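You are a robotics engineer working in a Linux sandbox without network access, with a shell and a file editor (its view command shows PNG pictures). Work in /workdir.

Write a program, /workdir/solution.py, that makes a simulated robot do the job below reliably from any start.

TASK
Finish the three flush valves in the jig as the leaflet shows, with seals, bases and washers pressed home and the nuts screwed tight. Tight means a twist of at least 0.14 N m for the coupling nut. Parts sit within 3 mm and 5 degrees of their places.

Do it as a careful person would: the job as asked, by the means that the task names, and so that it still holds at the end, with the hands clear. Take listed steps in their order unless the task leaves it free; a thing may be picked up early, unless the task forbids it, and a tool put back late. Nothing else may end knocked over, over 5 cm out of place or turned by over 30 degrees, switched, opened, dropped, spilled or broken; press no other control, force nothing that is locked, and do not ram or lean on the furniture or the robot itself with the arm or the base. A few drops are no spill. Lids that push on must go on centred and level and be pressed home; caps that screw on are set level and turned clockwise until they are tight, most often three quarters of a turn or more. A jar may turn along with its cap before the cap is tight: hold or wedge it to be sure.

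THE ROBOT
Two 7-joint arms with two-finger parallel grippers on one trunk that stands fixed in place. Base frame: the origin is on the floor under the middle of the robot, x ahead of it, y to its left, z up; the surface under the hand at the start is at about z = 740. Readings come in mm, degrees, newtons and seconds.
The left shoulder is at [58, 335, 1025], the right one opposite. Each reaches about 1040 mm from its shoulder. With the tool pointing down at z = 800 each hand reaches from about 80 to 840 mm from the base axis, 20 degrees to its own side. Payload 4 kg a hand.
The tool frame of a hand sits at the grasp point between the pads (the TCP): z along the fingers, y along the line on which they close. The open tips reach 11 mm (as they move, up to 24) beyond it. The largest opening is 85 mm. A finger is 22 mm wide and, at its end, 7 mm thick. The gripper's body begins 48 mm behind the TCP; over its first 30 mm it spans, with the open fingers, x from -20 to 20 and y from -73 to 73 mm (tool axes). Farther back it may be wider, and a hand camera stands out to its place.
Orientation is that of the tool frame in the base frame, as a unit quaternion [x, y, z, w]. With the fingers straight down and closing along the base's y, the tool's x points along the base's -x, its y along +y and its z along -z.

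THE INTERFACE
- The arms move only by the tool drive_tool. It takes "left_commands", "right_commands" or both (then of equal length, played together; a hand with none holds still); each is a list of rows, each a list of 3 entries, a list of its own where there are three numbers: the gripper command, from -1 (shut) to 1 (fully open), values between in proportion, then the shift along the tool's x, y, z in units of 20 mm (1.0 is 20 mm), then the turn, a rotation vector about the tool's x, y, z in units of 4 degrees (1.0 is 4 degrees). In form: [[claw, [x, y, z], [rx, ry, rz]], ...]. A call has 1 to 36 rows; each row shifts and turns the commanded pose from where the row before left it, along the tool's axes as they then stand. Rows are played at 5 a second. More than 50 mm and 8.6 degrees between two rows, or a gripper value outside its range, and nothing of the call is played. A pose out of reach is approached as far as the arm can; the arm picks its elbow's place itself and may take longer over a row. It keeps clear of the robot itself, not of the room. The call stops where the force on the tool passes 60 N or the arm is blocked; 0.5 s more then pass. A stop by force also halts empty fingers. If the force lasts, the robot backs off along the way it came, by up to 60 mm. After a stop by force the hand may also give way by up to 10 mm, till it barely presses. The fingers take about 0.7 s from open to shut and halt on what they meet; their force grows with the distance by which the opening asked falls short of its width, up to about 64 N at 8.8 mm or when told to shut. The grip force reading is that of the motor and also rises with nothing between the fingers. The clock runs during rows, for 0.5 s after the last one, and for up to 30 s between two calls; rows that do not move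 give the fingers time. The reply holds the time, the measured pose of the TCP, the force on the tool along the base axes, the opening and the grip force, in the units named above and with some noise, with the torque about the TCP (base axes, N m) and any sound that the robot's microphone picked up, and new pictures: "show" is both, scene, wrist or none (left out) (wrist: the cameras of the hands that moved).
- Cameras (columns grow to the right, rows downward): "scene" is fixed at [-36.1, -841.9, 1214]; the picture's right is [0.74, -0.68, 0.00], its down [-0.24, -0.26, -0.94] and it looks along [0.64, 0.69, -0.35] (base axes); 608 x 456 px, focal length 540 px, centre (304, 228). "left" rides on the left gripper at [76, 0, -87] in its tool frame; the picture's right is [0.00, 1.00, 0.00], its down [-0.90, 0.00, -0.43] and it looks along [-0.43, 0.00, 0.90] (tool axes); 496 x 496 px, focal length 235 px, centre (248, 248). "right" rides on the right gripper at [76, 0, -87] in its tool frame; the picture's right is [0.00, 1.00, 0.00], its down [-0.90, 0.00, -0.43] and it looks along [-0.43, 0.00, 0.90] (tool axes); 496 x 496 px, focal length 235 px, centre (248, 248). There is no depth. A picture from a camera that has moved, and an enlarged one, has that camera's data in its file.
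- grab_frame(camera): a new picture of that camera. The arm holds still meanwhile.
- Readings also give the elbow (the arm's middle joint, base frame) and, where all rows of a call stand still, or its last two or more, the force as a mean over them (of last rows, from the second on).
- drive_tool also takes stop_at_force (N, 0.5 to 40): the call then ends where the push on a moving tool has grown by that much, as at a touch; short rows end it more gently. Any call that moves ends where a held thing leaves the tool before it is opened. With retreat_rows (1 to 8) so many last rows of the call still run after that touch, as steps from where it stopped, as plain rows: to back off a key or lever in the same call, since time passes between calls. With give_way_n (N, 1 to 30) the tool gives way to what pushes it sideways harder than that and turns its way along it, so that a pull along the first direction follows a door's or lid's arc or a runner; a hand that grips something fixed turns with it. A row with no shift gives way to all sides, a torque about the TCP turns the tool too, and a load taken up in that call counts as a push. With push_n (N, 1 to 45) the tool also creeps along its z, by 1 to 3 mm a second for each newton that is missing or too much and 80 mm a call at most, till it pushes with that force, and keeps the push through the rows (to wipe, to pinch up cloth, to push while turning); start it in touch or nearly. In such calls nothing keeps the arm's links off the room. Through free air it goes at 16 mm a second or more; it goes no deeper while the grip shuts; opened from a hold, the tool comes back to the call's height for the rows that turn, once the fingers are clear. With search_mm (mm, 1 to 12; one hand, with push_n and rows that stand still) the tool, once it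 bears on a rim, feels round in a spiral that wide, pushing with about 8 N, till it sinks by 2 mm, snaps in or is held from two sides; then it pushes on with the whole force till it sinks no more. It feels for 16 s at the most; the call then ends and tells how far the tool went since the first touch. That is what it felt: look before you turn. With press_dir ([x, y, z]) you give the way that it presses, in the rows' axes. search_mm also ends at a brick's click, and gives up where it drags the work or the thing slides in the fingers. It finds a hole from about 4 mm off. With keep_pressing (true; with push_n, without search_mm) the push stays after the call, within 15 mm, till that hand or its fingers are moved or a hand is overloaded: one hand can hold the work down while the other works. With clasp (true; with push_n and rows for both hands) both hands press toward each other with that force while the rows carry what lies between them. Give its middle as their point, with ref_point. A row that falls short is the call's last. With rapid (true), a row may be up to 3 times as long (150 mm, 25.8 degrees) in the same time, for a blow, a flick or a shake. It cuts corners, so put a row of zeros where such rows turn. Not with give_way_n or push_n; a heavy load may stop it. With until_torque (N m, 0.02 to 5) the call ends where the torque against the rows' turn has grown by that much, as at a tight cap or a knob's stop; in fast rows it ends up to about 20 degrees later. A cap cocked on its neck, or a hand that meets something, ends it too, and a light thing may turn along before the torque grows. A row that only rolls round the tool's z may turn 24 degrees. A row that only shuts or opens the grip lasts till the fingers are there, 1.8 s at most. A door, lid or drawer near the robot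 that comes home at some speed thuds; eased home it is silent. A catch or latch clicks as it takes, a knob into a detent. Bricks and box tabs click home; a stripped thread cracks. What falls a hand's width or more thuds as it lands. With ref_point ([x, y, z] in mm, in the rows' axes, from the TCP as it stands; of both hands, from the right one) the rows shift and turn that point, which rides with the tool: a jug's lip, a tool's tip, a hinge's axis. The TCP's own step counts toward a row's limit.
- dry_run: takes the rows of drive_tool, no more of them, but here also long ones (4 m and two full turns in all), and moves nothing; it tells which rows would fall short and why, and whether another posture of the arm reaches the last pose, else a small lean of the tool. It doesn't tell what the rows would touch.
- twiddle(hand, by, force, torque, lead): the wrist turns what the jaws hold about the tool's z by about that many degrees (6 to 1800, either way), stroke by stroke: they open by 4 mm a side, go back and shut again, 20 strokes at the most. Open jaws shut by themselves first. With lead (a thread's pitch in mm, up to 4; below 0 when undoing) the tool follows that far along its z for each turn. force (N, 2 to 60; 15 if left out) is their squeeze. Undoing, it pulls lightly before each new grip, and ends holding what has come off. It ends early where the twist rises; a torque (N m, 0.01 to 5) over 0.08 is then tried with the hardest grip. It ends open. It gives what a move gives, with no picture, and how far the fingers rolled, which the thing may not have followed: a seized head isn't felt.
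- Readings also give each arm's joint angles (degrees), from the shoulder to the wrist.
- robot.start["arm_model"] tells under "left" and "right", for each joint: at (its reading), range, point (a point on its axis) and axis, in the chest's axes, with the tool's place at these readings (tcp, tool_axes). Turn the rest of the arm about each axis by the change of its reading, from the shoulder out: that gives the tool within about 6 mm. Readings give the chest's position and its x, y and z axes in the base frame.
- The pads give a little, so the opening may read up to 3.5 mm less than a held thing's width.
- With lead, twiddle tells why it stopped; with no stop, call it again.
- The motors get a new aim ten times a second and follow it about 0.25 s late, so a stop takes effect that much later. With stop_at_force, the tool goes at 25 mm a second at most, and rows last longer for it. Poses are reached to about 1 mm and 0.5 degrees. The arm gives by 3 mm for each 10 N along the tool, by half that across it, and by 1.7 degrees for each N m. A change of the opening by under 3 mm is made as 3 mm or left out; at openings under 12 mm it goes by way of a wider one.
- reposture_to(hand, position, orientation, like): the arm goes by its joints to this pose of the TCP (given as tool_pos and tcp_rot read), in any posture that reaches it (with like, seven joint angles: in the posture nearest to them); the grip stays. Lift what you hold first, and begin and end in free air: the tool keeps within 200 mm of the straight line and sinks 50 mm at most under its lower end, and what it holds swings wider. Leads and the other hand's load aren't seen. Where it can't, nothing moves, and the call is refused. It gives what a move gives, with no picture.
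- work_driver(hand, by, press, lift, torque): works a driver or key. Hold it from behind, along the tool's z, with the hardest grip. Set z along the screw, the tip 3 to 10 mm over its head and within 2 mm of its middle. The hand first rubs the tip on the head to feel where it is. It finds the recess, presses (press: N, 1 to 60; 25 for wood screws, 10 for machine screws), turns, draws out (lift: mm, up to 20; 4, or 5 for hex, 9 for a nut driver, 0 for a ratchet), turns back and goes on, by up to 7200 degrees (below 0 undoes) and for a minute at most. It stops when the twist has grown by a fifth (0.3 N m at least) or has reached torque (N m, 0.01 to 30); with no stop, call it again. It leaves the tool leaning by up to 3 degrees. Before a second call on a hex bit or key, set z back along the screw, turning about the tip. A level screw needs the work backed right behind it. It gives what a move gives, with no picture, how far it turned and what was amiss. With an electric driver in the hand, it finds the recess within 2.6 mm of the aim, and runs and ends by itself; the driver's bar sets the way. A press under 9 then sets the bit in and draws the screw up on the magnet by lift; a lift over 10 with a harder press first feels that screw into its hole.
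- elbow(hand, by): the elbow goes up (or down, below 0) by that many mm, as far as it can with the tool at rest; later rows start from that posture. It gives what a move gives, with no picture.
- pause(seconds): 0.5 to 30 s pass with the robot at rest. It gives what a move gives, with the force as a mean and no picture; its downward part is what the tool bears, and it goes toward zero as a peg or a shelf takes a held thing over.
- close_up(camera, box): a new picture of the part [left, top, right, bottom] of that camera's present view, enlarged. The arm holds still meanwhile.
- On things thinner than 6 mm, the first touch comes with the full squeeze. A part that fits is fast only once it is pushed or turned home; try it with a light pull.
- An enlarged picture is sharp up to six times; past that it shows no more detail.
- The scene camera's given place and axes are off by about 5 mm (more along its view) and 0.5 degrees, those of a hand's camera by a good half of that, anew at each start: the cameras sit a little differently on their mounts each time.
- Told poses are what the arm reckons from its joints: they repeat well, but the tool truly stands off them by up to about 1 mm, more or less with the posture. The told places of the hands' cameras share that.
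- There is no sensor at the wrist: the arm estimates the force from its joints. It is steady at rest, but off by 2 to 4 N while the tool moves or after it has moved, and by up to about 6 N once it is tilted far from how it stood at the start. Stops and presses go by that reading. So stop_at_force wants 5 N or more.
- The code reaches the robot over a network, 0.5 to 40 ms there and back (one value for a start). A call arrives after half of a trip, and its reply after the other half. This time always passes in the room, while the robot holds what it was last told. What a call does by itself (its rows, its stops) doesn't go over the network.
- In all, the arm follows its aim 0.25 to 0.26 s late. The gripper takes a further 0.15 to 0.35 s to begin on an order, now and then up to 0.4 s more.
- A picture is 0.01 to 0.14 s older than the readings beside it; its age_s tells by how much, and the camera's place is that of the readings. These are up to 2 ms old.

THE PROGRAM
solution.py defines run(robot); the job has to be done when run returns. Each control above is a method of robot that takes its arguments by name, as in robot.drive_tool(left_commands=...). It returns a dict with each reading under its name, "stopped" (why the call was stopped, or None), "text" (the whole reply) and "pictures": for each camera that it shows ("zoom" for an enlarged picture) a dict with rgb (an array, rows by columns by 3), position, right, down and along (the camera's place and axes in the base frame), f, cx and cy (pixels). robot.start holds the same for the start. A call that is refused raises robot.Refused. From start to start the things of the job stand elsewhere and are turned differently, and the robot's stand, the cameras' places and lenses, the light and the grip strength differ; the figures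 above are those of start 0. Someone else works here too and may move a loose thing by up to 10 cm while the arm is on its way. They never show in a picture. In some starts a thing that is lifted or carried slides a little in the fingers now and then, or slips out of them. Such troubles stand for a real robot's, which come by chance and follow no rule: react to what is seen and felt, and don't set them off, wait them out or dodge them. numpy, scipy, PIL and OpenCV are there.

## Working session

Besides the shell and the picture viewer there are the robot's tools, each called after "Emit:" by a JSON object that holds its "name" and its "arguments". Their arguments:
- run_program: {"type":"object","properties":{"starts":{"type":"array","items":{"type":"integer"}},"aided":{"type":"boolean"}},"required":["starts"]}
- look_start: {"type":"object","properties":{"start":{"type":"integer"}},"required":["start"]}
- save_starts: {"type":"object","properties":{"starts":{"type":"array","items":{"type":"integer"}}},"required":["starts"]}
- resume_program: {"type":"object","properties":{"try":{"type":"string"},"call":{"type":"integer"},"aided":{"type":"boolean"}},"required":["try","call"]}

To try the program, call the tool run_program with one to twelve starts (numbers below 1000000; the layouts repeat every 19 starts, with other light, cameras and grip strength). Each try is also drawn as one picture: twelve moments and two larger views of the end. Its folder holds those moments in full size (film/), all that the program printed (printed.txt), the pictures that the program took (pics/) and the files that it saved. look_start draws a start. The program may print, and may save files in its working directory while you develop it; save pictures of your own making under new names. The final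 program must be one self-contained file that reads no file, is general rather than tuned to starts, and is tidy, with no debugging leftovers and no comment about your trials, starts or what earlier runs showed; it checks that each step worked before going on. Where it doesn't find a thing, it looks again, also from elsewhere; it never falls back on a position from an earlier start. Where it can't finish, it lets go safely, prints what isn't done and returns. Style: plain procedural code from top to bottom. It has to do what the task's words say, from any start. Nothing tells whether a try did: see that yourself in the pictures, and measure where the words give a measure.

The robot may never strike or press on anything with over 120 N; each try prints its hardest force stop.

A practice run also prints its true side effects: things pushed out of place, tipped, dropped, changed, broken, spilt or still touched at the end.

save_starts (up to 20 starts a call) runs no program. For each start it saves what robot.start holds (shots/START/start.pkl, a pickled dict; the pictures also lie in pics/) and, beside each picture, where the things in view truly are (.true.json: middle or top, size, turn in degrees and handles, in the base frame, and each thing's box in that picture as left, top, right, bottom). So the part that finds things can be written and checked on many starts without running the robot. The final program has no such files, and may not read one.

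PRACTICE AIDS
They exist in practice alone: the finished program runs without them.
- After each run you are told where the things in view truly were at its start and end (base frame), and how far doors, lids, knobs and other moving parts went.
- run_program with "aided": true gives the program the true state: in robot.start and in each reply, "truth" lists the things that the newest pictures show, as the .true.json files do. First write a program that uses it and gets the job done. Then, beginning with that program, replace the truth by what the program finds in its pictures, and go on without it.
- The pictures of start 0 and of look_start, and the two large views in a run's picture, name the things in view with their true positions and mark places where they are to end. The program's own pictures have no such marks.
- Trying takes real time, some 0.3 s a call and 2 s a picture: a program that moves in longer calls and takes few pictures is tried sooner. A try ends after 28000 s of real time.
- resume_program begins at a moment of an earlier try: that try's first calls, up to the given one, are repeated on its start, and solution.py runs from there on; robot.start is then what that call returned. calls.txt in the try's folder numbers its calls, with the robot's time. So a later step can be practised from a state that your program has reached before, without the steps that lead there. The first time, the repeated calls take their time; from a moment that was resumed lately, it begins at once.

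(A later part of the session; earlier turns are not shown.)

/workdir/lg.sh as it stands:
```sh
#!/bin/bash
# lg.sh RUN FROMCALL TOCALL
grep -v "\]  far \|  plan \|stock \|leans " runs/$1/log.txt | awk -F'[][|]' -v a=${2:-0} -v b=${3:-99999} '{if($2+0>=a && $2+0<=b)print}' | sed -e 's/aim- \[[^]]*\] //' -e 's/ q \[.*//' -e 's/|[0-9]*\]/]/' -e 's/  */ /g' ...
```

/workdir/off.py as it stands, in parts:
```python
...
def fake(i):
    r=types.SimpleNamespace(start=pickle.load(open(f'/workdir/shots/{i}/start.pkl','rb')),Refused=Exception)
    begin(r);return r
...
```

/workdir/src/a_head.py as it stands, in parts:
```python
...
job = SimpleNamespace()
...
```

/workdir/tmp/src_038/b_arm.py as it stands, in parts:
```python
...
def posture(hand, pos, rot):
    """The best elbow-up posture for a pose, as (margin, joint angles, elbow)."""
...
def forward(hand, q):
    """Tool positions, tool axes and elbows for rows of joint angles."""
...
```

```bash
cd /workdir; sed -n 470,560p runs/043_start104/log.txt | cut -c1-220; cat src/z_debug.py
```

```text
[585|1030] fit nut [ 503.5   26.  1032.8] moved [ 0.2  3.  -3.3] axis [ 0.9 -0.1] share 0.74 o81 
[585|1030] fit nut [ 503.6   26.  1032.8] moved [ 0.2  3.  -3.3] axis [ 0.8 -0. ] share 0.75 o82 
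[586|1030] fit valve [501.   25.6 909.5] moved [-0.6  1.3 -1.1] axis [0.9 0.8] share 0.63 o83 
[586|1030] loop 173.1 merit 0.53 o84
[586|1030] straighten [-2.9 -2.6 -0. ] -7.01
[586|1030] strokes (np.int64(75), np.int64(-25))
[590|1036] grip 55 r [ 500.3   25.8 1057.9] hd 22 ln 23 aim- [ 0.3 -0.2  0.2] F [0.5, 3.1, 1.3] w 58.10 ff 16.10 q [38, 21, -7, 82, 14, 56, -29]
[593|1039] grip 78 r [ 497.4   21.8 1058.1] hd 28 ln 24 aim- [ 0.1 -0.2 -0.1] F [-0.6, 3.5, 0.6] w 78.50 ff 0.10 q [34, 19, -9, 86, 11, 52, -19]
[595|1040] fit nut [ 501.3   23.5 1032.8] moved [ 0.6  0.1 -3.3] axis [-0.1 -0.2] share 0.84 o85 
[595|1040] fit nut [ 501.3   23.5 1032.7] moved [ 0.6  0.  -3.3] axis [-0.3 -0.2] share 0.83 o86 
[596|1040] fit valve [500.6  25.4 910.8] moved [-0.3  2.   0.2] axis [ 0.2 -0. ] share 0.61 o87 
[596|1040] loop 179.6 merit 0.92 o88
[596|1040] straighten [-0.6 -0.1 -0. ] -0.50
[597|1042] ===== fit_nut middle valve real 1547 cpu 119
[602|1059] travel l [ 430.1  439.6 1100. ] hd -0 ln 18 aim- [0. 0. 0.] F [2.0, -1.9, 0.5] w 44.90 ff 0.10 q [-117, 3, -96, 99, -3, 63, 22]
[602|1059] leans {25: 0, 30: -2, 35: -4, 40: -6, 20: -2, 15: -4, 10: -6}
[602|1059]   plan nut 0 0 hd 20
[602|1059]   plan nut 1 0 hd 20
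[605|1066] travel r [ 451.4 -129.1  948.5] hd 20 ln 30 aim- [0. 0. 0.] F [-0.7, 1.9, 1.0] w 78.50 ff 0.20 q [-6, 13, -43, 125, 48, 22, -56]
[607|1067]  far nut [544.5 -95.3 740. ] moved [-3.5 -0.3 -0. ] axis [0. 0.] share 0.93  
[607|1067]  far nut [ 746.9 -254.9  740. ] moved [-1.1  0.1  0. ] axis [ 0. -0.] share 0.97  
[607|1067] stock n(545,-95) n(747,-255)
[607|1067]   plan nut 0 0 hd 20
[607|1067]   plan nut 1 0 hd 20
[608|1071] travel r [541.1 -96.2 808.5] hd 20 ln 25 aim- [0. 0. 0.] F [-0.7, 3.1, 0.1] w 78.50 ff 0.00 q [0, 45, -41, 112, 86, 30, -84]
[610|1072] fit nut [544.9 -95.1 740.1] moved [0.4 0.3 0.1] axis [-0.1 -0. ] share 0.96 o89 
[614|1078] grip 0 r [540.2 -97.4 764.1] hd 20 ln 25 aim- [ 1.   1.  -0.2] F [0.2, 1.8, 1.4] w 57.50 ff 53.60 q [2, 50, -38, 114, 100, 30, -97]
[619|1088] travel r [ 430.3 -440.1 1100.1] hd -0 ln 18 aim- [0. 0. 0.] F [1.3, 3.3, -0.3] w 57.50 ff 52.60 q [-117, 2, -95, 99, -4, 64, 22]
[626|1103] grip 61 l [412.5  75.5 810.9] hd 32 ln 49 aim- [ 0.2 -0.1  0.2] F [0.6, 0.1, 2.6] w 60.90 ff 0.00 q [86, 49, 27, 114, 48, 38, -142]
[626|1103] travel l [412.5  75.5 810.9] hd 32 ln 49 aim- [ 0.2 -0.1  0.2] F [0.6, 0.1, 2.6] w 60.90 ff 0.00 q [86, 49, 27, 114, 48, 38, -142]
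[629|1108] grip 0 l [463.  107.5 781.1] hd 32 ln 49 aim- [-0.3 -0.6  0.4] F [0.7, -1.9, 1.3] w 4.80 ff 50.90 q [82, 55, 33, 116, 54, 27, -145]
[634|1118] travel r [ 455.    80.8 1093.5] hd 45 ln 25 aim- [0. 0. 0.] F [0.7, 1.9, -0.1] w 57.50 ff 52.60 q [29, 19, -24, 81, 12, 56, -10]
[636|1119] fit nut [ 459.8   83.9 1070.2] moved [ 1.3 -0.9  0.5] axis [-1.6 -1.8] share 0.85 o90 
[636|1119] hold [ 0.1  0.9 11.7] lean 22.9 roll 0.1
[637|1119] fit base [493.6 126.3 963. ] moved [-7.3 -1.5  1.4] axis [0.5 0.2] share 0.59 o91 
[637|1119] fit base [494.8 126.8 962.9] moved [-1.7 -0.3 -0.1] axis [-2.2 -1. ] share 0.94 o92 
[637|1119] fit base [494.8 126.8 962.9] moved [-0.8  0.1 -0. ] axis [-2.2 -1. ] share 0.94 o93 
[642|1125]    >> drive_tool stopped in row 7 (right hand): the force on the tool changed by as much as was asked; the commanded pose now lies on the row's line, as far along as the tool got F [0.4, 1.2, 1.7] 
[642|1127] lower 5.8 r [ 486.9  123.2 1064.1] hd 45 ln 26 aim- [0. 0. 0.] F [0.4, 1.2, 1.7] w 57.50 ff 52.80 q [34, 27, -21, 75, 17, 54, -13]
[642|1127] strokes (np.int64(75), np.int64(-25))
[644|1131] stroke 69.57 0.06 5.61 [ 485.5  127.6 1063. ] 4.80 [-0.2  2.6  2.6]
[648|1140]    >> drive_tool the left upper arm leant on something, up to 11 N F [-0.3, 1.0, 0.2] 
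[648|1142] stroke 169.59 -0.20 5.06 [ 487.3  126.7 1061.6] 4.80 [-0.6  1.2  6.8]
[652|1153] stroke 269.53 0.02 4.50 [ 486.7  127.6 1060.1] 4.80 [-1.1  1.4  6.9]
[656|1162]    >> drive_tool the left upper arm leant on something, up to 5 N F [0.2, 2.6, -0.7] 
[656|1164] stroke 369.42 0.04 3.95 [ 486.8  127.8 1058.8] 4.80 [-0.9  1.9  4.9]
[659|1169]    >> drive_tool heard: pop F [-0.2, 2.7, 5.5] 
[670|1186] press False r [ 487.1  129.5 1058.6] hd -25 ln 28 aim- [0. 0. 0.] F [2.5, 5.9, 1.2] w 58.50 ff 53.70 q [60, 39, 1, 53, 27, 81, -88]
[671|1188] stroke 469.41 -0.06 3.39 [ 486.8  127.2 1057.8] 4.80 [2.9 3.1 0.9]
[675|1198] stroke 569.04 -0.09 2.84 [ 486.7  127.  1057.9] 4.80 [0.2 1.6 3.4]
[679|1208] stroke 668.75 0.06 2.28 [ 486.3  127.5 1061.7] 4.80 [-0.4  0.9  3.8]
[683|1218] stroke 768.17 0.10 1.73 [ 487.   127.8 1056.7] 4.80 [-1.   1.1  5.4]
[687|1229] stroke 868.04 -0.06 1.18 [ 486.3  128.3 1056.7] 4.80 [-0.2  1.6  3.6]
[691|1239] stroke 967.51 0.00 0.62 [ 486.7  127.5 1057.1] 4.80 [-0.8  1.5  4.8]
[695|1250] stroke 1066.86 0.11 0.07 [ 486.3  128.5 1055. ] 4.80 [-1.4 -0.2  4.6]
[699|1260] stroke 1166.89 0.02 0 [ 485.8  128.5 1055.1] 4.80 [-1.   1.1  3.8]
[703|1270] stroke 1267.21 0.05 0 [ 486.3  128.1 1055.5] 4.80 [-1.5  1.   4.4]
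[707|1281] stroke 1366.78 -0.04 0 [ 486.5  128.5 1055. ] 4.80 [-1.1  0.7  4.6]
[711|1291] stroke 1466.25 0.05 0 [ 486.2  128.6 1055.7] 4.80 [-1.2  1.7  6.3]
[715|1301] stroke 1565.55 -0.00 0 [ 486.   128.3 1055.3] 4.80 [-0.8  0.8  5.1]
[719|1312] stroke 1664.83 -0.01 0 [ 486.5  127.9 1055.4] 4.80 [0.2 2.9 5.9]
[723|1323] stroke 1764.70 0.01 0 [ 486.2  128.9 1054.8] 4.80 [-0.7  0.8  5. ]
[725|1328] TROUBLE the nut on the middle valve does not get tight 
[727|1331] grip 45 l [457.7 104.6 781.4] hd 32 ln 49 aim- [0. 0. 0.] F [1.9, -1.1, 2.5] w 44.90 ff 0.00 q [82, 55, 33, 116, 53, 27, -145]
[729|1333] recovered
[729|1333] ===== fit_nut middle valve real 2159 cpu 126
[733|1345] travel r [ 430.  -439.6 1099.8] hd 0 ln 18 aim- [0. 0. 0.] F [0.6, 2.3, -0.2] w 78.50 ff 0.10 q [-116, 3, -96, 99, -2, 63, 21]
[735|1347] grip 61 l [414.3  75.2 806.8] hd 32 ln 53 aim- [0.  0.  0.1] F [2.5, -1.7, 3.3] w 60.90 ff 0.10 q [87, 52, 27, 113, 50, 40, -146]
[735|1347] travel l [414.3  75.2 806.8] hd 32 ln 53 aim- [0.  0.  0.1] F [2.5, -1.7, 3.3] w 60.90 ff 0.10 q [87, 52, 27, 113, 50, 40, -146]
[738|1351] grip 0 l [465.9 107.  780.6] hd 32 ln 53 aim- [ 0.1  0.2 -0.5] F [1.2, -1.7, 2.7] w 4.80 ff 51.40 q [83, 58, 33, 115, 57, 30, -150]
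[739|1352] leans {25: 0, 30: -2, 35: -4, 40: -6, 20: -2, 15: -4, 10: -6}
[739|1352] strokes (np.int64(75), np.int64(-25))
[742|1361] travel r [ 484.8  123.2 1108.8] hd 25 ln 28 aim- [0. 0. 0.] F [0.0, 1.4, 0.3] w 78.50 ff 0.00 q [42, 26, -18, 69, 26, 63, -39]
[744|1362] fit nut [ 496.   130.5 1034. ] moved [ 3.9  5.  -2.8] axis [-2.9 -1. ] share 0.90 o94 
[744|1362] fit nut [ 496.   130.4 1034. ] moved [ 3.9  4.9 -2.8] axis [-2.9 -0.8] share 0.90 o95 
[746|1367] strokes (np.int64(75), np.int64(-25))
[748|1371] stroke 49.57 0.04 0 [ 491.1  131.7 1058.8] 4.80 [0.4 0.  6.3]
[752|1382] stroke 149.14 -0.11 0 [ 492.   131.7 1055.3] 4.80 [ 0.3 -0.6  5.6]
[756|1392] stroke 249.37 0.03 0 [ 491.7  132.2 1055.1] 4.80 [ 0.4 -0.3  5.2]
[760|1401] stroke 349.40 0.04 0 [ 491.3  132.3 1051.6] 4.80 [-0.5 -1.1  3.8]
[764|1412] stroke 449.36 -0.01 0 [ 490.7  132.1 1059.1] 4.80 [-0.6  0.1  5.4]
[768|1422] stroke 549.18 0.05 0 [ 491.9  132.2 1055.6] 4.80 [-0.9  0.   5.6]
[772|1432] stroke 649.36 -0.01 0 [ 491.1  132.5 1054. ] 4.80 [0.  0.1 5.7]
[776|1443] stroke 749.34 -0.02 0 [ 491.2  132.4 1055.7] 4.80 [0.3 0.3 6. ]
[780|1454] stroke 849.61 -0.01 0 [ 491.7  132.6 1055.3] 4.80 [-0.1  0.4  5.1]
[784|1464] stroke 949.41 0.03 0 [ 491.   133.5 1055.9] 4.80 [0.3 1.6 4.6]
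[788|1474] stroke 1049.45 -0.02 0 [ 490.7  132.8 1052.4] 4.80 [0.  0.8 4. ]
[792|1484] stroke 1149.49 -0.02 0 [ 491.1  134.  1058.5] 4.80 [0.2 1.4 4.1]
[796|1495] stroke 1248.95 0.02 0 [ 490.5  132.9 1056.1] 4.80 [0.  1.3 5. ]
[800|1505] stroke 1348.95 0.05 0 [ 490.   134.2 1054.3] 4.80 [-0.5  1.6  5.1]
[804|1516] stroke 1448.57 0.01 0 [ 491.2  133.4 1055.7] 4.80 [-1.4  0.8  5.3]


# ======== development aids, left out of the final file
import pickle as _pk, base64 as _b64, zlib as _zl, time as _tm, traceback as _tb
np.set_printoptions(precision=1,suppress=True,linewidth=200)
DBG=SimpleNamespace(n=0,calls=0,out=None,done=[],last=[],t0=_tm.time(),truth=None,skip=0,loud=False)
def log(*a):
    s='[%d|%.0f] '%(DBG.calls,job.now['t'])+' '.join('%.2f'%x if isinstance(x,(float,np.floating)) else str(x) for x in a)
    if DBG.out: DBG.out.write(s+'\n');DBG.out.flush()
    elif DBG.loud: print(s)
note=log
def st(hand,tag=''):
    p,R=pose(hand);n=job.now
    log(tag,hand[0],p,'hd %.0f ln %.0f'%(bearing(np.cross(UP,R[:,1])),np.degrees(np.arctan2(R[2,0],-R[2,2]))),'aim-',job.aim[hand][0]-p,'F',n[hand+'_ft_force'],'w',n[hand+'_width'],'ff',n[hand+'_finger_force'],'q',[int(q) for q in n[hand+'_joint angles']])
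def overlay(view,points,name):
    im=view.rgb.astype(np.uint8).copy()
    for u,v in project(view,points):
        if abs(u)<3000 and abs(v)<3000: cv2.circle(im,(int((u-.5)*16),int((v-.5)*16)),14,(0,255,0),-1,cv2.LINE_AA,4)
    DBG.n+=1;cv2.imwrite('o%03d_c%d_%s.jpg'%(DBG.n,DBG.calls,name.replace(' ','_')),im[...,::-1])
def keep(name,obj):
    def slim(o):
        if isinstance(o,SimpleNamespace) and hasattr(o,'tone'): return dict({k:v for k,v in vars(o).items() if k not in('tone','rgb')},png=cv2.imencode('.jpg',o.rgb.astype(np.uint8),[1,97])[1])
        if isinstance(o,(list,tuple)): return [slim(x) for x in o]
        return o
    _pk.dump(slim(obj),open(name+'.pkl','wb'))
_fit_part=fit_part
def fit_part(view,kind,centre,axis,*a,**k):
    views=[view];c,ax,s=_fit_part(view,kind,centre,axis,*a,**k)
    close=views[0].f>300
    tr=''
    if close and DBG.truth:
        t=[x for x in DBG.truth if kind.split()[-1] in x['name'].split()[-1] and 'tilt' in x]
        mid=c+ax*{'seal':1.75,'base':41.5,'washer':3,'nut':10}.get(kind,0)
        if t: x=min(t,key=lambda x:np.linalg.norm(x['centre']-mid));tr='TRUTH err %s tilt %s yaw %s'%(mid-x['centre'],x['tilt'],x['yaw'])
    log('fit' if close else ' far',kind,c,'moved',c-centre,'axis',np.degrees(ax[:2]),'share %.2f'%s,'o%d'%(DBG.n+1) if close else '',tr)
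    if close:
        overlay(view,contour(kind,c,ax,view.eye)[0],kind)
        if DBG.out: keep('f%03d'%DBG.n,[views,kind,centre,axis,a,k])
    return c,ax,s
_fit_loop=fit_loop
def fit_loop(view,centre,axis,*a):
    out,m=_fit_loop(view,centre,axis,*a);log('loop %.1f merit %.2f'%(bearing(out),m),'o%d'%(DBG.n+1))
    overlay(view,joined([line(*[centre+r*out+h*axis for r,h in ends],14) for ends in zip(LOOP,LOOP[1:])])[0],'loop')
    if DBG.out: keep('f%03d'%DBG.n,[view,centre,axis,a])
    return out,m
def traced(name,after=None):
    f=globals()[name]
    def g(*a,**k):
        r=f(*a,**k)
        if after: after(r,*a)
        return r
    globals()[name]=g
traced('travel',lambda r,h,*a:st(h,'travel'))
traced('grip',lambda r,h,o:st(h,'grip %.0f'%o) if not(h=='right' and job.hold) else None)
traced('look_at_top',lambda r,*a:log('top',r))
traced('recover',lambda r,*a:log('recovered'))
traced('lower',lambda r,s,k,*a:st('right','lower %.1f'%((held_place('right')[1]-placed(s,k)[1])@s.axis)))
traced('press',lambda r,h,*a:st(h,'press %s'%r))
traced('measure_hold',lambda r,h:log('hold',job.held[h].centre+PART[job.held[h].kind].at*job.held[h].axis,'lean %.1f roll %.1f'%(np.degrees(np.arctan2(job.held[h].axis[0],-job.held[h].axis[2])),np.degrees(job.held[h].axis[1]))))
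traced('take_stock',lambda r,v,*a:(log('stock',' '.join('%s(%.0f,%.0f)'%(p.kind[0],*p.centre[:2]) for p in job.loose)),keep('v%d'%DBG.calls,v) if DBG.out else 0))
traced('stroke_headings',lambda r,*a:log('strokes',r))
traced('cup_leans',lambda r,*a:log('leans',{k:round(float(v)) for k,v in r.items()}))
traced('plan_grasp',lambda r,h,p,*a:log('  plan',p.name,'%.0f'%r[0],'hd %.0f'%bearing(np.cross(UP,r[1][:,1]))))
class Spy:
    def __init__(s,r): s.r=r;s.start=r.start;s.Refused=r.Refused
    def __getattr__(s,n):
        f=getattr(s.r,n)
        def g(**k):
            try: r=f(**k)
            except s.Refused as x: log('REFUSED',n,x);raise
            DBG.calls+=1
            if r.get('truth') and r.get('pictures'): DBG.truth=r['truth']
            ls=[l for l in r['text'].split('\n') if not l.startswith(('left_','right_','chest','t:','taken','stops so far','head pan')) and 'joints allow' not in l and 'f, cx and cy' not in l and l.strip()]
            if ls: log('   >>',n,' | '.join(ls).replace('; the commanded pose is now the measured one','')[:300],'F',r['right_ft_force'] if 'right_commands' in k else r['left_ft_force'] if 'left_commands' in k else '',k.get('push_n',''))
            return r
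        return g
def begin(robot):
    job.robot=robot;job.now=robot.start
    job.arm={h:read_arm(h) for h in HANDS};job.aim={h:pose(h) for h in HANDS}
    job.opening={h:85.0 for h in HANDS};job.held={h:None for h in HANDS};job.solids={};job.mount={};job.tries=0;job.picks=[];job.sounds='';job.failed=False;job.surveys=0
STATE=None
_attempt=attempt
def attempt(step,*a):
    if DBG.skip: DBG.skip-=1;return True
    def wrapped(*a):
        log('=====',step.__name__,*[getattr(x,'name',x) for x in a if not isinstance(x,list)],'real %.0f cpu %.0f'%(_tm.time()-DBG.t0,_tm.process_time()))
        start={'pictures':{h:{k:(v if k!='rgb' else v.shape) for k,v in p.items()} for h,p in job.robot.start['pictures'].items()},'chest position':job.robot.start['chest position']}
        _pk.dump((DBG.calls,len(DBG.done),start,{k:v for k,v in vars(job).items() if k not in('robot','now')}),open('state_%d.pkl'%DBG.calls,'wb'))
        try: return step(*a)
        except Exception as why: log('TROUBLE',why,'' if isinstance(why,Trouble) else _tb.format_exc());raise
    r=_attempt(wrapped,*a);DBG.done.append(step.__name__);return r
_prepare=prepare
def prepare(robot):
    if not STATE: return _prepare(robot)
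    DBG.calls,DBG.skip,start,state=_pk.loads(_zl.decompress(_b64.b64decode(STATE)));DBG.done=[0]*DBG.skip
    job.hold=None;job.picks=[];job.sounds='';job.failed=False;job.surveys=1;vars(job).update(state);job.robot=robot;job.now=robot.start
    if 'bars' in state:
        job.rails=job.bars;job.solids['rails']=job.solids.pop('bars');del job.bars;DBG.skip+=3+(DBG.skip>=3);DBG.done=[0]*DBG.skip
        for s in job.stacks: s.unseen=0
    for s in job.stacks: s.offered=getattr(s,'offered',None)
    job.spots=getattr(job,'spots',np.array([b[0]+5*UP for b in job.solids['rails']]))
    for p in start['pictures'].values(): p['rgb']=np.zeros(p['rgb'])
    robot.start=dict(robot.start,**start)
_run=run
def run(robot):
    DBG.out=open('log.txt','w')
    try: _run(Spy(robot))
    except Exception as x:
        DBG.out.write(_tb.format_exc());print('CRASH',repr(x)[:150],_tb.extract_tb(x.__traceback__)[-1][2])
    print('steps done',len(DBG.done),'real %.0f s'%(_tm.time()-DBG.t0));DBG.out.close()
```

```bash
cd /workdir; grep -c "leant" runs/04[0-3]*/log.txt runs/03[5-9]*/log.txt | grep -v ":0"; grep -h "leant" runs/04[0-3]*/log.txt runs/03[5-9]*/log.txt | sed 's/\[[0-9|]*\]//; s/F \[.*//; s/up to [0-9]* N//' | sort | uniq -c; cat src/b_arm.py
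```

```text
runs/043_start101/log.txt:3
runs/043_start104/log.txt:15
runs/038_start28/log.txt:5
      7     >> drive_tool the left upper arm leant on something,  
     16     >> drive_tool the right forearm leant on something,  

# ---------------------------------------------------------------- the arms and their room

def spin_z(t):
    c, s, o = np.cos(t), np.sin(t), np.zeros_like(t)
    return np.stack([c, -s, o, s, c, o, o, o, o + 1], -1).reshape(np.shape(t) + (3, 3))


def spin_y(t):
    c, s, o = np.cos(t), np.sin(t), np.zeros_like(t)
    return np.stack([c, o, s, o, o + 1, o, -s, o, c], -1).reshape(np.shape(t) + (3, 3))


def other(hand):
    return HANDS[hand == "left"]


def read_arm(hand):
    """Reduces the arm's model to a shoulder, an elbow and a wrist."""
    model = job.robot.start["arm_model"][hand]
    shoulder, elbow, wrist = (np.array(model["point"][i]) for i in (1, 3, 5))
    tool = np.array(model["tool_axes"]).T
    along = [UP, elbow - shoulder, wrist - elbow, tool[:, 2]]
    signs = np.ones(7)
    signs[::2] = [np.sign(np.dot(model["axis"][2 * i], along[i])) for i in range(4)]
    rot = np.eye(3)
    for i, q in enumerate(np.radians(model["at"]) * signs):
        rot = rot @ (spin_y(q) if i % 2 else spin_z(q))
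    return SimpleNamespace(
        shoulder=shoulder + job.robot.start["chest position"], upper=np.linalg.norm(along[1]),
        fore=np.linalg.norm(along[2]), hand=np.linalg.norm(model["tcp"] - wrist), signs=signs,
        twist=spin_z(np.radians(bearing((rot.T @ tool)[:, 0]))), range=np.array(model["range"]))


def joint_margin(arm, q):
    """Degrees left before a joint's end or a stretched elbow or wrist."""
    ends = np.minimum(q - arm.range[:, 0], arm.range[:, 1] - q).min(-1)
    return np.minimum(ends, np.minimum(q[..., 5] + 5, q[..., 3] - 12))


def posture(hand, pos, rot):
    """The best elbow-up posture for a pose, as (margin, joint angles, elbow)."""
    arm = job.arm[hand]
    span = pos - rot[:, 2] * arm.hand - arm.shoulder
    length = np.linalg.norm(span)
    bend = (length ** 2 - arm.upper ** 2 - arm.fore ** 2) / (2 * arm.upper * arm.fore)
    if abs(bend) >= 1:
        return -10 - abs(length - arm.upper - arm.fore) / 5, None, arm.shoulder + span * 0.55
    ahead = (length ** 2 + arm.upper ** 2 - arm.fore ** 2) / (2 * length)
    side = unit(np.cross(UP, span)) * np.sign(arm.shoulder[1])
    above = unit(UP - span * span[2] / length ** 2)
    swivel = np.arange(-20.0, 61, 10)
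    out = np.cos(np.radians(swivel))[:, None] * above + np.sin(np.radians(swivel))[:, None] * side
    elbow = ahead * span / length + np.sqrt(arm.upper ** 2 - ahead ** 2) * out
    q = np.zeros((len(swivel), 7))
    q[:, 0], q[:, 1] = np.arctan2(elbow[:, 1], elbow[:, 0]), np.arccos(elbow[:, 2] / arm.upper)
    frame = spin_z(q[:, 0]) @ spin_y(q[:, 1])
    fore = np.einsum("nij,ni->nj", frame, span - elbow)
    q[:, 2], q[:, 3] = np.arctan2(fore[:, 1], fore[:, 0]), np.arccos(bend)
    rest = (frame @ spin_z(q[:, 2]) @ spin_y(q[:, 3])).transpose(0, 2, 1) @ rot @ arm.twist.T
    q[:, 4], q[:, 5] = np.arctan2(rest[:, 1, 2], rest[:, 0, 2]), np.arccos(np.clip(rest[:, 2, 2], -1, 1))
    q[:, 6] = np.arctan2(rest[:, 2, 1], -rest[:, 2, 0])
    q = np.degrees(q) * arm.signs
    margin = joint_margin(arm, q)
    best = np.argmax(np.minimum(margin, 35) - 0.15 * abs(swivel - 15))
    return margin[best], q[best], arm.shoulder + elbow[best]


def forward(hand, q):
    """Tool positions, tool axes and elbows for rows of joint angles."""
    arm = job.arm[hand]
    t = (np.radians(q) * arm.signs).T
    upper = spin_z(t[0]) @ spin_y(t[1])
    fore = upper @ spin_z(t[2]) @ spin_y(t[3])
    tool = fore @ spin_z(t[4]) @ spin_y(t[5]) @ spin_z(t[6]) @ arm.twist
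    elbow = arm.shoulder + arm.upper * upper[..., 2]
    return elbow + arm.fore * fore[..., 2] + arm.hand * tool[..., 2], tool, elbow


def tip_reach(opening):
    """How far the finger tips stand beyond the TCP."""
    return 11 + np.sqrt(57.15 ** 2 - (opening / 2 - 4.9) ** 2) - 43.0


def hand_balls(opening):
    """Balls (x, y, z, radius) that fill the hand, in the tool frame."""
    pad, tip = opening / 2, tip_reach(opening)
    half = [(x, pad + 3.5, tip - z, 3.5) for x in (-7.5, 7.5) for z in (3.5, 18, 33)]
    half += [(x, pad + 9, tip - z, 5) for x in (-3, 3) for z in (13, 28)]
    knuckle = np.array([60.0, -66 - 0.3 * opening])
    for t in (0, 0.33, 0.67, 1):
        y, z = (1 - t) * np.array([pad + 21, tip - 48]) + t * knuckle
        half += [(x, y, z, 9) for x in (-8, 8)]
    half += [(x, y, z, 8) for x in (-10, 10) for y, z in ((pad + 5, tip - 43), (pad / 2 + 9, -55), (7, -57))]
    half += [(0, 20, -85, 28), (58, 28, -153, 20)]
    middle = [(78, 0, -102, 21), (52, 0, -114, 12), (58, 0, -153, 20), (-42, 0, -93, 16), (-42, 0, -115, 16)]
    middle += [(0, 0, -z, 40) for z in range(120, 260, 35)] + [(0, 0, -290, 50), (0, 0, -320, 52)]
    half = np.array(half)
    return np.vstack([half, half * [1, -1, 1, 1], middle])


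def rod(a, b, radius):
    a, b = np.asarray(a, float), np.asarray(b, float)
    return (a + b) / 2, axes_about(b - a), np.array([radius, np.linalg.norm(b - a) / 2])


def box(origin, rot, low, high):
    low, high = np.asarray(low, float), np.asarray(high, float)
    return origin + rot @ (low + high) / 2, rot, (high - low) / 2


def part_solids(kind, centre, axis):
    return [rod(centre + low * axis, centre + high * axis, radius) for radius, low, high in PART[kind].bulk]


def part_balls(kind, centre, axis):
    """Small balls all over a part. A carried valve's stem slides out, and its loop stands off."""
    bulk = PART[kind].bulk + [(45, -191, -135)] * (kind == "valve")
    rings = [arc([0, 0, h], radius - 3, count=10)[0] for radius, low, high in bulk
             for h in np.linspace(low + 3, high - 3, 1 + int((high - low) / 18))]
    points = centre + np.vstack(rings) @ axes_about(axis).T
    return np.column_stack([points, np.full(len(points), 3.0)])


def distance(solid, points):
    middle, rot, half = solid
    d = abs((points - middle) @ rot)
    if len(half) == 2:
        d = np.column_stack([np.hypot(d[:, 0], d[:, 1]), d[:, 2]])
    d -= half
    return np.linalg.norm(np.maximum(d, 0), axis=1) + np.minimum(d.max(1), 0)


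def arm_solids(hand):
    pos, rot = pose(hand)
    elbow, wrist = np.array(job.now[hand + "_elbow"]), pos - rot[:, 2] * job.arm[hand].hand
    return [rod(job.arm[hand].shoulder, elbow, 55), rod(elbow, wrist, 55), rod(wrist, pos - rot[:, 2] * 100, 50),
            box(pos, rot, (-58, -50, -135), (25, 50, -75)), box(pos, rot, (-20, -75, -95), (20, 75, -25)),
            box(pos, rot, (25, -50, -175), (100, 50, -80)), box(pos, rot, (-12, -55, -25), (12, 55, 22))]


def clearance(hand, pos, rot, elbow, balls, skip=()):
    """For rows of tool poses and elbows, how far hand, load and arm stay from all known things."""
    arm = job.arm[hand]
    wrist = pos - rot[:, :, 2] * arm.hand
    links = [wrist + t * (elbow - wrist) for t in (0.2, 0.4, 0.6, 0.8, 1)] + [(2 * elbow + arm.shoulder) / 3]
    points = np.concatenate([pos[:, None] + balls[:, :3] @ rot.transpose(0, 2, 1), np.stack(links, 1)], 1)
    radii = np.r_[balls[:, 3], [55] * len(links)]
    gaps = np.full(points.shape[:2], 1000.0) if "table" in skip else points[..., 2] - TABLE
    trunk = [rod((x, y, 0), (x, y, top), radius) for x, y, top, radius in COLUMNS]
    for name, solids in {**job.solids, "arm": arm_solids(other(hand)), "trunk": trunk}.items():
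        for solid in () if name in skip else solids:
            gaps = np.minimum(gaps, distance(solid, points.reshape(-1, 3)).reshape(gaps.shape))
    return (gaps - radii).min(1)


def rate(hand, poses, balls, skip=(), gap=12):
    """How good each pose is, by the joints' margin and the clearance. Poses that cannot be taken get below -50."""
    margins, _, elbows = zip(*[posture(hand, *p) for p in poses])
    pos, rot, margins = np.array([p for p, _ in poses]), np.array([r for _, r in poses]), np.array(margins)
    gaps = clearance(hand, pos, rot, np.array(elbows), balls, skip)
    return np.minimum(margins - 20, 0) + 2 * np.minimum(gaps - gap, 0) - 100 * ((margins < 4) | (gaps < 1))


def rate_all(hand, groups, balls, skip=(), gap=12):
    """The rating of the worst pose in each group."""
    return rate(hand, [p for group in groups for p in group], balls, skip, gap).reshape(len(groups), -1).min(1)
```

```bash
cd /workdir; ./lg.sh 043_start111 0 9999 190 | grep -n -B12 -A25 "stopped on its way" | head -90
```

```text
117-[227] >> drive_tool heard: snap F [-4.2, -5.0, 26.8] 27
118-[230] press True r [648. -76.8 998.8] hd 25 ln 27 F [1.4, -1.2, 1.7] w 57.60 ff 39.50
119-[231] grip 75 r [647.4 -77.1 996.1] hd 25 ln 27 F [0.5, 0.1, -1.5] w 75.10 ff 0.10
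120-[234] fit seal [650.5 -76. 985.1] moved [0.3 0.4 -0.1] axis [-0.2 -0.1] share 0.99 o36 
121-[234] top -0.08
122-[234] ===== fit_push left valve base real 575 cpu 71
123-[235] grip 70 r [646.7 -78.6 1043.3] hd 25 ln 26 F [1.2, -0.3, 1.7] w 70.30 ff 0.00
124-[237] travel r [577.7 -292.1 938.3] hd 20 ln 35 F [0.6, -1.4, -0.3] w 70.30 ff 0.10
125-[241] travel r [682.8 -254.4 851.9] hd 20 ln 30 F [1.2, -2.6, -2.2] w 70.30 ff 0.10
126-[243] fit base [685.4 -253.1 739.7] moved [-0. 0.1 -0.3] axis [-0.1 -0.] share 0.98 o37 
127-[246] grip 0 r [682.6 -253.7 807.6] hd 20 ln 30 F [1.2, -0.9, -0.3] w 46.00 ff 46.50
128-[250] >> reposture_to heard: thud | stopped (right hand): the held thing left the tool F 
129:[250] TROUBLE the right hand was stopped on its way 
130-[251] grip 70 r [681.8 -162.6 1179.3] hd 20 ln 29 F [0.4, -0.8, 0.8] w 70.30 ff 0.00
131-[252] recovered
132-[252] ===== fit_push left valve base real 618 cpu 76
133-[253] travel r [782.4 -259.9 966.7] hd -20 ln 15 F [1.7, -1.6, -2.8] w 70.30 ff 0.10
134-[256] travel r [817. -274.3 852.3] hd 20 ln 30 F [1.2, -1.3, -2.0] w 70.30 ff 0.10
135-[258] fit base [820.1 -272.9 739.5] moved [0.1 0.2 -0.5] axis [-0.1 -0.] share 0.98 o38 
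136-[262] grip 0 r [817.4 -274. 807.] hd 20 ln 30 F [1.2, 0.0, -0.5] w 46.00 ff 47.40
137-[267] travel r [577. 127.1 1077.6] hd 5 ln 30 F [0.9, -1.4, -1.0] w 46.00 ff 47.30
138-[269] fit base [580.1 126.6 1011.2] moved [0.2 -1. 0.5] axis [-0.1 -0.] share 0.90 o39 
139-[269] hold [0.2 0.9 5.9] lean 30.1 roll -0.1
140-[270] fit valve [649.6 134.1 909.8] moved [-0.6 -0.2 0.5] axis [-0.1 -0.] share 0.89 o40 
141-[270] fit valve [649.5 134. 910.] moved [-0.5 -0.2 0.2] axis [-0. 0.] share 0.91 o41 
142-[270] fit valve [649.5 134. 910.1] moved [-0.5 -0.2 0.] axis [0. 0.] share 0.93 o42 
143-[274] lower 1.1 r [645.6 134. 1029.7] hd 5 ln 31 F [1.0, -1.5, 5.7] w 46.00 ff 47.00
144-[277] >> drive_tool heard: snap F [-1.9, -5.3, 26.0] 27
145-[282] press True r [646.3 134.4 1028.4] hd 5 ln 31 F [2.1, -1.3, 0.7] w 46.00 ff 47.00
146-[283] grip 70 r [645.8 134.7 1027.5] hd 5 ln 31 F [0.9, -1.6, -0.3] w 70.80 ff 0.00
147-[286] fit base [649.2 134.4 961.1] moved [-0.3 0.4 -0.4] axis [-0.1 -0.1] share 0.94 o43 
148-[286] top -0.43
149-[286] ===== fit_push middle valve base real 682 cpu 81
150-[289] travel r [647.4 -577.1 948.2] hd 20 ln 30 F [1.1, -0.2, 1.0] w 70.80 ff 0.00
151-[292] travel r [735.8 -544.1 853.3] hd 20 ln 25 F [1.6, -2.2, -1.4] w 70.80 ff 0.10
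152-[294] fit base [739.6 -542.7 739.6] moved [0.5 0.1 -0.4] axis [-0. 0.] share 0.91 o44 
153-[298] grip 0 r [738.4 -543.3 805.8] hd 20 ln 25 F [0.1, -0.9, 0.1] w 46.40 ff 47.30
154-[303] travel r [585. -1.4 1076.7] hd 25 ln 25 F [0.1, -0.5, -0.1] w 46.40 ff 47.60
```

```bash
cd /workdir; grep -n "\[24[0-9]|\|\[25[0-3]|" runs/043_start111/log.txt | cut -c1-230; sed -n 240,256p runs/043_start111/calls.txt | cut -c1-300; ls runs/043_start111 | grep -v "^[ofv][0-9]\|^state" ; cat runs/043_start111/printed.txt | cut -c1-200
```

```text
243:[241|462] travel r [ 682.8 -254.4  851.9] hd 20 ln 30 aim- [0. 0. 0.] F [1.2, -2.6, -2.2] w 70.30 ff 0.10 q [-26, 50, -50, 96, 68, 29, -38]
244:[243|464] fit base [ 685.4 -253.1  739.7] moved [-0.   0.1 -0.3] axis [-0.1 -0. ] share 0.98 o37 
245:[246|468] grip 0 r [ 682.6 -253.7  807.6] hd 20 ln 30 aim- [ 0.  -0.4 -0.7] F [1.2, -0.9, -0.3] w 46.00 ff 46.50 q [-23, 52, -42, 98, 75, 21, -46]
246:[250|476]    >> reposture_to heard: thud | stopped (right hand): the held thing left the tool F  
247:[250|477] TROUBLE the right hand was stopped on its way 
248:[251|479] grip 70 r [ 681.8 -162.6 1179.3] hd 20 ln 29 aim- [0.4 0.6 0.4] F [0.4, -0.8, 0.8] w 70.30 ff 0.00 q [4, 27, -17, 54, 6, 70, 2]
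249:[252|480] recovered
250:[252|480] ===== fit_push left valve base real 618 cpu 76
251:[252|480] leans {25: -5, 30: -2, 35: -4, 40: -6}
252:[252|480]   plan base 0 -2 hd 20
253:[252|480]   plan base 1 -2 hd 20
254:[253|483] travel r [ 782.4 -259.9  966.7] hd -20 ln 15 aim- [0. 0. 0.] F [1.7, -1.6, -2.8] w 70.30 ff 0.10 q [5, 54, -9, 36, 15, 76, -32]
240 459.5 s reposture_to
241 462.5 s reposture_to
242 463.5 s pause
243 463.5 s close_up
244 464.8 s drive_tool
245 466.7 s drive_tool
246 468.5 s drive_tool
247 469.8 s drive_tool
248 471.1 s drive_tool
249 475.5 s reposture_to
250 477.0 s reposture_to
251 479.3 s drive_tool
252 480.2 s drive_tool
253 483.4 s reposture_to
254 484.4 s pause
255 484.4 s grab_frame
256 490.1 s reposture_to
calls.txt
film
film.png
log.txt
pics
printed.txt
solution.py
Trouble: the right hand was stopped on its way
Trouble: no base can be found within reach
Trouble: no base can be found within reach
Trouble: no base can be found within reach
Trouble: no base can be found within reach
Trouble: no base can be found within reach
Trouble: no base can be found within reach
Trouble: no base can be found within reach
Trouble: no base can be found within reach
Not done: pressing the base onto the right valve; pressing the washer onto the left valve; pressing the washer onto the middle valve; pressing the washer onto the right valve; screwing the nut onto th
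steps done 14 real 1362 s
```

```bash
cd /workdir; grep -h -B2 -A1 "leant" runs/043_start101/log.txt | cut -c1-200 | head -20;  grep -h -B3 -A1 "forearm leant" runs/043_start104/log.txt | cut -c1-200 | head -30; grep -h "leant" runs/038_start28/log.txt | cut -c1-150
```

```text
[620|1089] strokes (np.int64(75), np.int64(-25))
[622|1094] stroke 70.22 0.07 5.61 [ 540.4  129.3 1063.1] 4.80 [-0.1  1.4  4.1]
[626|1102]    >> drive_tool the left upper arm leant on something, up to 5 N F [2.0, -1.2, 1.0] 
[626|1104] stroke 170.40 -0.17 5.05 [ 540.   129.7 1059.8] 4.80 [0.  0.2 4.4]
--
[638|1135] stroke 469.41 -0.02 3.39 [ 540.1  129.3 1054.6] 4.80 [0.1 1.8 2.9]
[642|1145] stroke 569.15 -0.05 2.84 [ 539.1  129.5 1057.3] 4.80 [2.  1.8 2.5]
[646|1154]    >> drive_tool the left upper arm leant on something, up to 6 N F [1.6, -2.9, 1.4] 
[646|1156] stroke 668.83 -0.02 2.28 [ 540.1  129.9 1061.4] 4.80 [0.  1.  3.7]
[647|1156]    >> drive_tool the left upper arm leant on something, up to 5 N F [0.2, -0.6, 2.2] 
[650|1166] stroke 768.25 -0.10 1.73 [ 539.3  129.8 1056.8] 4.80 [0.7 0.4 6.3]
[837|1585] fit nut [ 503.7  135.4 1034.3] moved [ 7.9  4.9 -2.8] axis [-1.6  0.6] share 0.89 o97 
[839|1589] strokes (np.int64(75), np.int64(-25))
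[841|1593] stroke 50.01 -0.01 0 [ 499.6  138.2 1059.8] 4.80 [ 0.2 -1.3  5.4]
[844|1598]    >> drive_tool the right forearm leant on something, up to 17 N F [-0.8, 3.0, 2.0] 
[845|1602]    >> drive_tool the right forearm leant on something, up to 15 N F [-0.5, 2.9, 0.2] 
[845|1603] stroke 150.40 0.04 0 [ 501.2  137.  1051.8] 4.80 [-0.3  0.1  1.8]
[846|1603]    >> drive_tool the right forearm leant on something, up to 10 N F [0.8, 1.5, 1.2] 
[849|1614] stroke 250.39 -0.09 0 [ 500.5  136.6 1055.2] 4.80 [0.5 1.5 3.9]
[852|1619]    >> drive_tool the right forearm leant on something, up to 10 N F [-2.1, 2.6, 3.3] 
[853|1623]    >> drive_tool the left upper arm leant on something, up to 11 N F [0.1, 3.4, -0.9] 
[853|1624] stroke 350.85 0.01 0 [ 500.1  137.  1060.7] 4.80 [-2.2 -0.8  4.2]
[854|1624]    >> drive_tool the right forearm leant on something, up to 5 N F [0.1, 0.7, -0.8] 
[857|1637] stroke 451.19 -0.07 0 [ 499.9  137.7 1055.5] 4.80 [0.3 1.  5.1]
--
[932|1818] strokes (np.int64(85), np.int64(-15))
[934|1821] stroke 40.19 0.02 0 [ 506.6  139.9 1059.3] 4.80 [1.1 0.7 5.8]
[938|1832] stroke 139.97 0.06 0 [ 506.3  140.6 1055. ] 4.80 [-0.2 -0.8  6. ]
[941|1837]    >> drive_tool the right forearm leant on something, up to 4 N F [0.4, 3.0, 5.4] 
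[942|1843] stroke 239.73 -0.01 0 [ 506.3  139.5 1055.8] 4.80 [-1.   0.1  4.9]
[945|1848]    >> drive_tool the right forearm leant on something, up to 16 N F [-1.1, 1.6, 3.1] 
[946|1852]    >> drive_tool the right forearm leant on something, up to 14 N F [0.8, 3.3, -0.2] 
[946|1853] stroke 339.61 -0.03 0 [ 508.8  139.4 1052.1] 4.80 [-1.9 -1.7  3.3]
[947|1853]    >> drive_tool the right forearm leant on something, up to 9 N F [1.6, 1.2, -0.9] 
[950|1863] stroke 439.87 0.02 0 [ 507.2  140.3 1058.8] 4.80 [0.4 0.7 5.7]
[954|1874] stroke 539.62 0.09 0 [ 506.   139.8 1056.1] 4.80 [-0.9  0.4  4.7]
[957|1879]    >> drive_tool the right forearm leant on something, up to 21 N F [-0.4, 1.3, 0.4] 
[958|1882]    >> drive_tool the right forearm leant on something, up to 20 N F [2.1, 1.9, -0.5] 
[958|1884] stroke 639.85 -0.03 0 [ 508.   139.1 1053.4] 4.80 [-2.5 -0.6  0.9]
[959|1884]    >> drive_tool the right forearm leant on something, up to 11 N F [1.1, 0.5, -0.7] 
[962|1894] stroke 740.18 -0.05 0 [ 507.1  141.  1056.7] 4.80 [-0.6  1.   4.1]
[737|1378]    >> drive_tool the right forearm leant on something, up to 13 N F [0.8, -0.4, -1.2] 
[738|1382]    >> drive_tool the right forearm leant on something, up to 15 N F [0.9, 0.3, -0.5] 
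[739|1383]    >> drive_tool the right forearm leant on something, up to 12 N F [0.0, -2.1, -1.8] 
[765|1450]    >> drive_tool the right forearm leant on something, up to 8 N F [0.4, -0.1, 2.3] 
[766|1454]    >> drive_tool the left upper arm leant on something, up to 9 N F [1.1, -0.3, -0.8] 
```

```bash
cd /workdir; cat off.py; cat > t1.py <<'E'
exec(open('off.py').read())
fake(9)
def segs(hand,q):
    q=np.array([q],float);p,R,e=forward(hand,q);a=job.arm[hand]
    return a.shoulder,e[0],p[0]-R[0][:,2]*a.hand,p[0]
def sd(a,b,c,d):
    t=np.linspace(0,1,101)[:,None];P=a+t*(b-a);Q=c+t*(d-c);D=np.linalg.norm(P[:,None]-Q[None],axis=2);i=np.unravel_index(D.argmin(),D.shape);return round(D.min()),i[0],i[1]
L=segs('left',[82, 55, 33, 116, 54, 27, -145]);R=segs('right',[60, 39, 1, 53, 27, 81, -88])
print(L,R,sep='\n')
for i in range(3):
  for j in range(3): print(i,j,sd(L[i],L[i+1],R[j],R[j+1]))
p,Rr,e=forward('right',np.array([[60, 39, 1, 53, 27, 81, -88.]]))
print(posture('right',p[0],Rr[0]))
print(job.arm['right'])
E
python3 t1.py
```

```text
import pickle,glob,types
src=''.join(open(f).read() for f in sorted(glob.glob('/workdir/src/[a-z]_*.py')))
exec(src,globals())
def fake(i):
    r=types.SimpleNamespace(start=pickle.load(open(f'/workdir/shots/{i}/start.pkl','rb')),Refused=Exception)
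    begin(r);return r
def load_views(path):
    vs=[SimpleNamespace(**d) for d in pickle.load(open(path,'rb'))]
    for v in vs: v.rgb=v.rgb.astype(np.float32);v.tone=cv2.GaussianBlur(16*np.sqrt(v.rgb),(0,0),0.8)
    return vs
def show(ims,cols,name='tmp/m.png',scale=1):
    ims=[np.clip(i,0,255).astype(np.uint8) for i in ims];ims=[np.dstack([i]*3) if i.ndim==2 else i for i in ims]
    ims+= [ims[0]*0]*(-len(ims)%cols)
    M=np.vstack([np.hstack(ims[k:k+cols]) for k in range(0,len(ims),cols)])
    if scale!=1: M=cv2.resize(M,None,fx=scale,fy=scale,interpolation=cv2.INTER_AREA)
    cv2.imwrite(name,M[...,::-1])
def thaw(o):
    if isinstance(o,dict) and 'png' in o:
        v=SimpleNamespace(**{k:x for k,x in o.items() if k!='png'});v.rgb=cv2.imdecode(o['png'],1).astype(np.float32);v.tone=cv2.GaussianBlur(16*np.sqrt(v.rgb),(0,0),0.8);return v
    if isinstance(o,list): return [thaw(x) for x in o]
    return o
def loadf(p): return thaw(pickle.load(open(p,'rb')))
def over(v,kind,c,a,step=4,col=(255,0,0)):
    im=v.rgb.astype(np.uint8).copy()
    for u,w in project(v,contour(kind,c,a,v.eye,step)[0]):
        if abs(u)<3000 and abs(w)<3000: cv2.circle(im,(int((u-.5)*16),int((w-.5)*16)),16,col,-1,cv2.LINE_AA,4)
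    return im
def load_state(path):
    calls,skip,start,state=pickle.load(open(path,'rb'));vars(job).update(state);job.now=dict(job.robot.start)
    for h in HANDS: put(h,*job.aim[h])
def put(h,p,R,w=None):
    m,q,e=posture(h,np.array(p,float),R);job.now[h+'_tool_pos']=list(p);job.now[h+'_tcp_rot']=Rotation.from_matrix(R).as_quat();job.now[h+'_elbow']=e;job.now[h+'_joint angles']=q
    if w: job.now[h+'_width']=w
def move_jig(x,y):
    d=np.array([x,y,740])-job.stacks[1].cup['left']
    for s in job.stacks:
        s.cup={h:s.cup['left']+d for h in HANDS};s.centre=s.cup['left']+VALVE_HEIGHT*UP;s.axis=UP
    for n in ('jig','cups','leaflet'): job.solids[n]=[(m+d,r,h) for m,r,h in job.solids[n]]
    job.solids['walls']=[(m+d,r,h) for m,r,h in job.solids['walls']]
    note_solids()
import json
JIG={0:(650,80),1:(500,30),2:(600,30),3:(500,30),4:(600,80),5:(500,30),6:(550,130),7:(550,-20),8:(600,-20),9:(500,130),10:(500,30),11:(550,-70),12:(500,-20),13:(600,30),14:(500,-70),15:(650,30),16:(650,30),17:(550,30),18:(550,30)}
def picview(path,hand,w=85):
    d=json.load(open(path[:-4]+'.json'));d={k:np.array(v) if isinstance(v,list) else v for k,v in d.items()}
    d['rgb']=cv2.imread(path)[...,::-1]
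    A=np.column_stack([d[k] for k in('right','down','along')]);R=Rotation.from_matrix(A@CAMERA_AXES.T).as_matrix()
    job.now=dict(job.now);job.now[hand+'_tool_pos']=d['position']-R@CAMERA_PLACE;job.now[hand+'_tcp_rot']=Rotation.from_matrix(R).as_quat();job.now[hand+'_width']=w
    return view_of(hand,d)
def draw(v,pts,s=2,gamma=0.6,col=(255,0,0),crop=None):
    im=cv2.resize((255*(v.rgb/255)**gamma).astype(np.uint8),None,fx=s,fy=s,interpolation=cv2.INTER_CUBIC)
    for u,w in project(v,pts)*s:
        if abs(u)<5000 and abs(w)<5000: cv2.circle(im,(int((u-.5)*16),int((w-.5)*16)),16,col,-1,cv2.LINE_AA,4)
    return im if crop is None else im[crop[1]*s:crop[3]*s,crop[0]*s:crop[2]*s]
(array([  59.5,  335.4, 1024.9]), array([ 107.5,   -5.9, 1266.3]), array([263.1,  -7.3, 993.1]), array([458.6, 114.6, 786.4]))
(array([  58.8, -335.1, 1024.9]), array([ 191.2, -105.8, 1351.9]), array([ 352.1,  164.1, 1341. ]), array([ 493.8,  125. , 1068.6]))
0 0 (151, np.int64(100), np.int64(91))
0 1 (149, np.int64(100), np.int64(15))
0 2 (300, np.int64(84), np.int64(0))
1 0 (151, np.int64(0), np.int64(91))
1 1 (149, np.int64(0), np.int64(15))
1 2 (276, np.int64(100), np.int64(93))
2 0 (320, np.int64(0), np.int64(52))
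2 1 (355, np.int64(0), np.int64(43))
2 2 (234, np.int64(48), np.int64(100))
(np.float64(35.83228552677811), array([ 59.6,  39. ,   0. ,  53. ,  27.7,  81.2, -88.3]), array([ 192.9, -106.8, 1351.9]))
namespace(shoulder=array([  58.8, -335.1, 1024.9]), upper=np.float64(420.79307266161123), fore=np.float64(314.4005248087223), hand=np.float64(309.5005492725336), signs=array([ 1.,  1., -1.,  1., -1.,  1., -1.]), twist=array([[-1.,  0.,  0.],
       [-0., -1.,  0.],
       [ 0.,  0.,  1.]]), range=array([[-175.,  175.],
       [-126.,  126.],
       [-175.,  175.],
       [   2.,  145.],
       [-175.,  175.],
       [-117.,  117.],
       [-175.,  175.]]))
```

```bash
cd /workdir; for d in runs/043_start*; do echo -n "$d "; awk '/===== fit_nut/{printf "\n   %s: ", $4} /grip 0 l|grip 55 l/{ if (f) printf "L %s ", substr($0, index($0," q ")+3) } /===== fit_nut/{f=1} /===== straighten/{f=0} /strokes/{if(f) printf "%s ", $3 $4}' $d/log.txt | sed 's/np.int64//g' | head -4 | cut -c1-100; echo; done
```

```text
runs/043_start100 
   right: L [46, 66, -38, 108, 111, 84, -155] ((75),(-25)) 
   middle: L [26, 65, -51, 125, 116, 88, -154] ((75),(-25)) 
   left: L [-43, 71, -48, 102, -45, 55, 140] ((75),(-25)) 

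runs/043_start101 
   right: L [23, 68, -49, 121, 124, 89, -150] ((75),(-25)) 
   middle: L [76, 58, 31, 110, 61, 30, -148] ((75),(-25)) 
   left: L [-51, 76, -54, 84, -28, 67, 123] ((85),(15)) 

runs/043_start102 
   right: L [42, 70, -42, 95, 114, 84, -142] ((75),(-25)) 
   middle: L [32, 64, -41, 114, 117, 80, -151] ((75),(-25)) 
   left: L [-30, 67, -38, 94, -57, 61, 143] ((75),(-25)) 

runs/043_start103 
   right: L [45, 66, -29, 91, 110, 69, -141] ((75),(-25)) 
   middle: L [29, 66, -40, 109, 123, 80, -148] ((75),(-25)) 
   left: L [-21, 66, -26, 83, -64, 71, 140] ((80),(-20)) 

runs/043_start104 
   right: L [27, 66, -51, 124, 115, 88, -154] ((75),(-25)) 
   middle: L [82, 55, 33, 116, 54, 27, -145] ((75),(-25)) 
   middle: L [83, 58, 33, 115, 57, 30, -150] ((75),(-25)) ((75),(-25)) 

runs/043_start105 
   right: L [46, 66, -38, 108, 111, 85, -155] ((75),(-25)) 
   middle: L [26, 66, -51, 125, 116, 88, -155] ((75),(-25)) 
   left: L [-44, 70, -48, 102, -45, 54, 141] ((75),(-25)) 

runs/043_start106 
   right: L [59, 64, -18, 85, 97, 64, -141] ((75),(-25)) 
   middle: L [39, 67, -40, 105, 116, 83, -149] ((75),(-25)) 
   left: L [-21, 69, -37, 83, -53, 67, 136] ((75),(-25)) 

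runs/043_start107 
   right: L [51, 69, -36, 98, 110, 87, -152] ((75),(-25)) 
   middle: L [31, 66, -51, 117, 113, 86, -150] ((75),(-25)) 
   left: L [-38, 70, -49, 104, -52, 49, 144] ((75),(-25)) 

runs/043_start108 
   right: L [35, 67, -39, 100, 119, 78, -143] ((75),(-25)) 
   middle: L [21, 64, -42, 116, 124, 77, -147] ((75),(-25)) 
   left: L [-30, 69, -34, 81, -54, 70, 135] ((85),(-5)) 

runs/043_start109 
   right: L [75, 59, 3, 89, 79, 48, -139] ((75),(-25)) 
   middle: L [43, 64, -40, 109, 109, 81, -152] ((75),(-25)) 
   left: L [-24, 67, -38, 95, -54, 62, 143] ((75),(-25)) 

runs/043_start110 
   right: L [31, 69, -39, 94, 120, 73, -137] ((75),(-25)) 
   middle: L [19, 67, -41, 111, 131, 78, -145] ((80),(-20)) 
   left: L [-30, 76, -44, 68, -43, 70, 124] ((85),(-10)) 

runs/043_start111 
```

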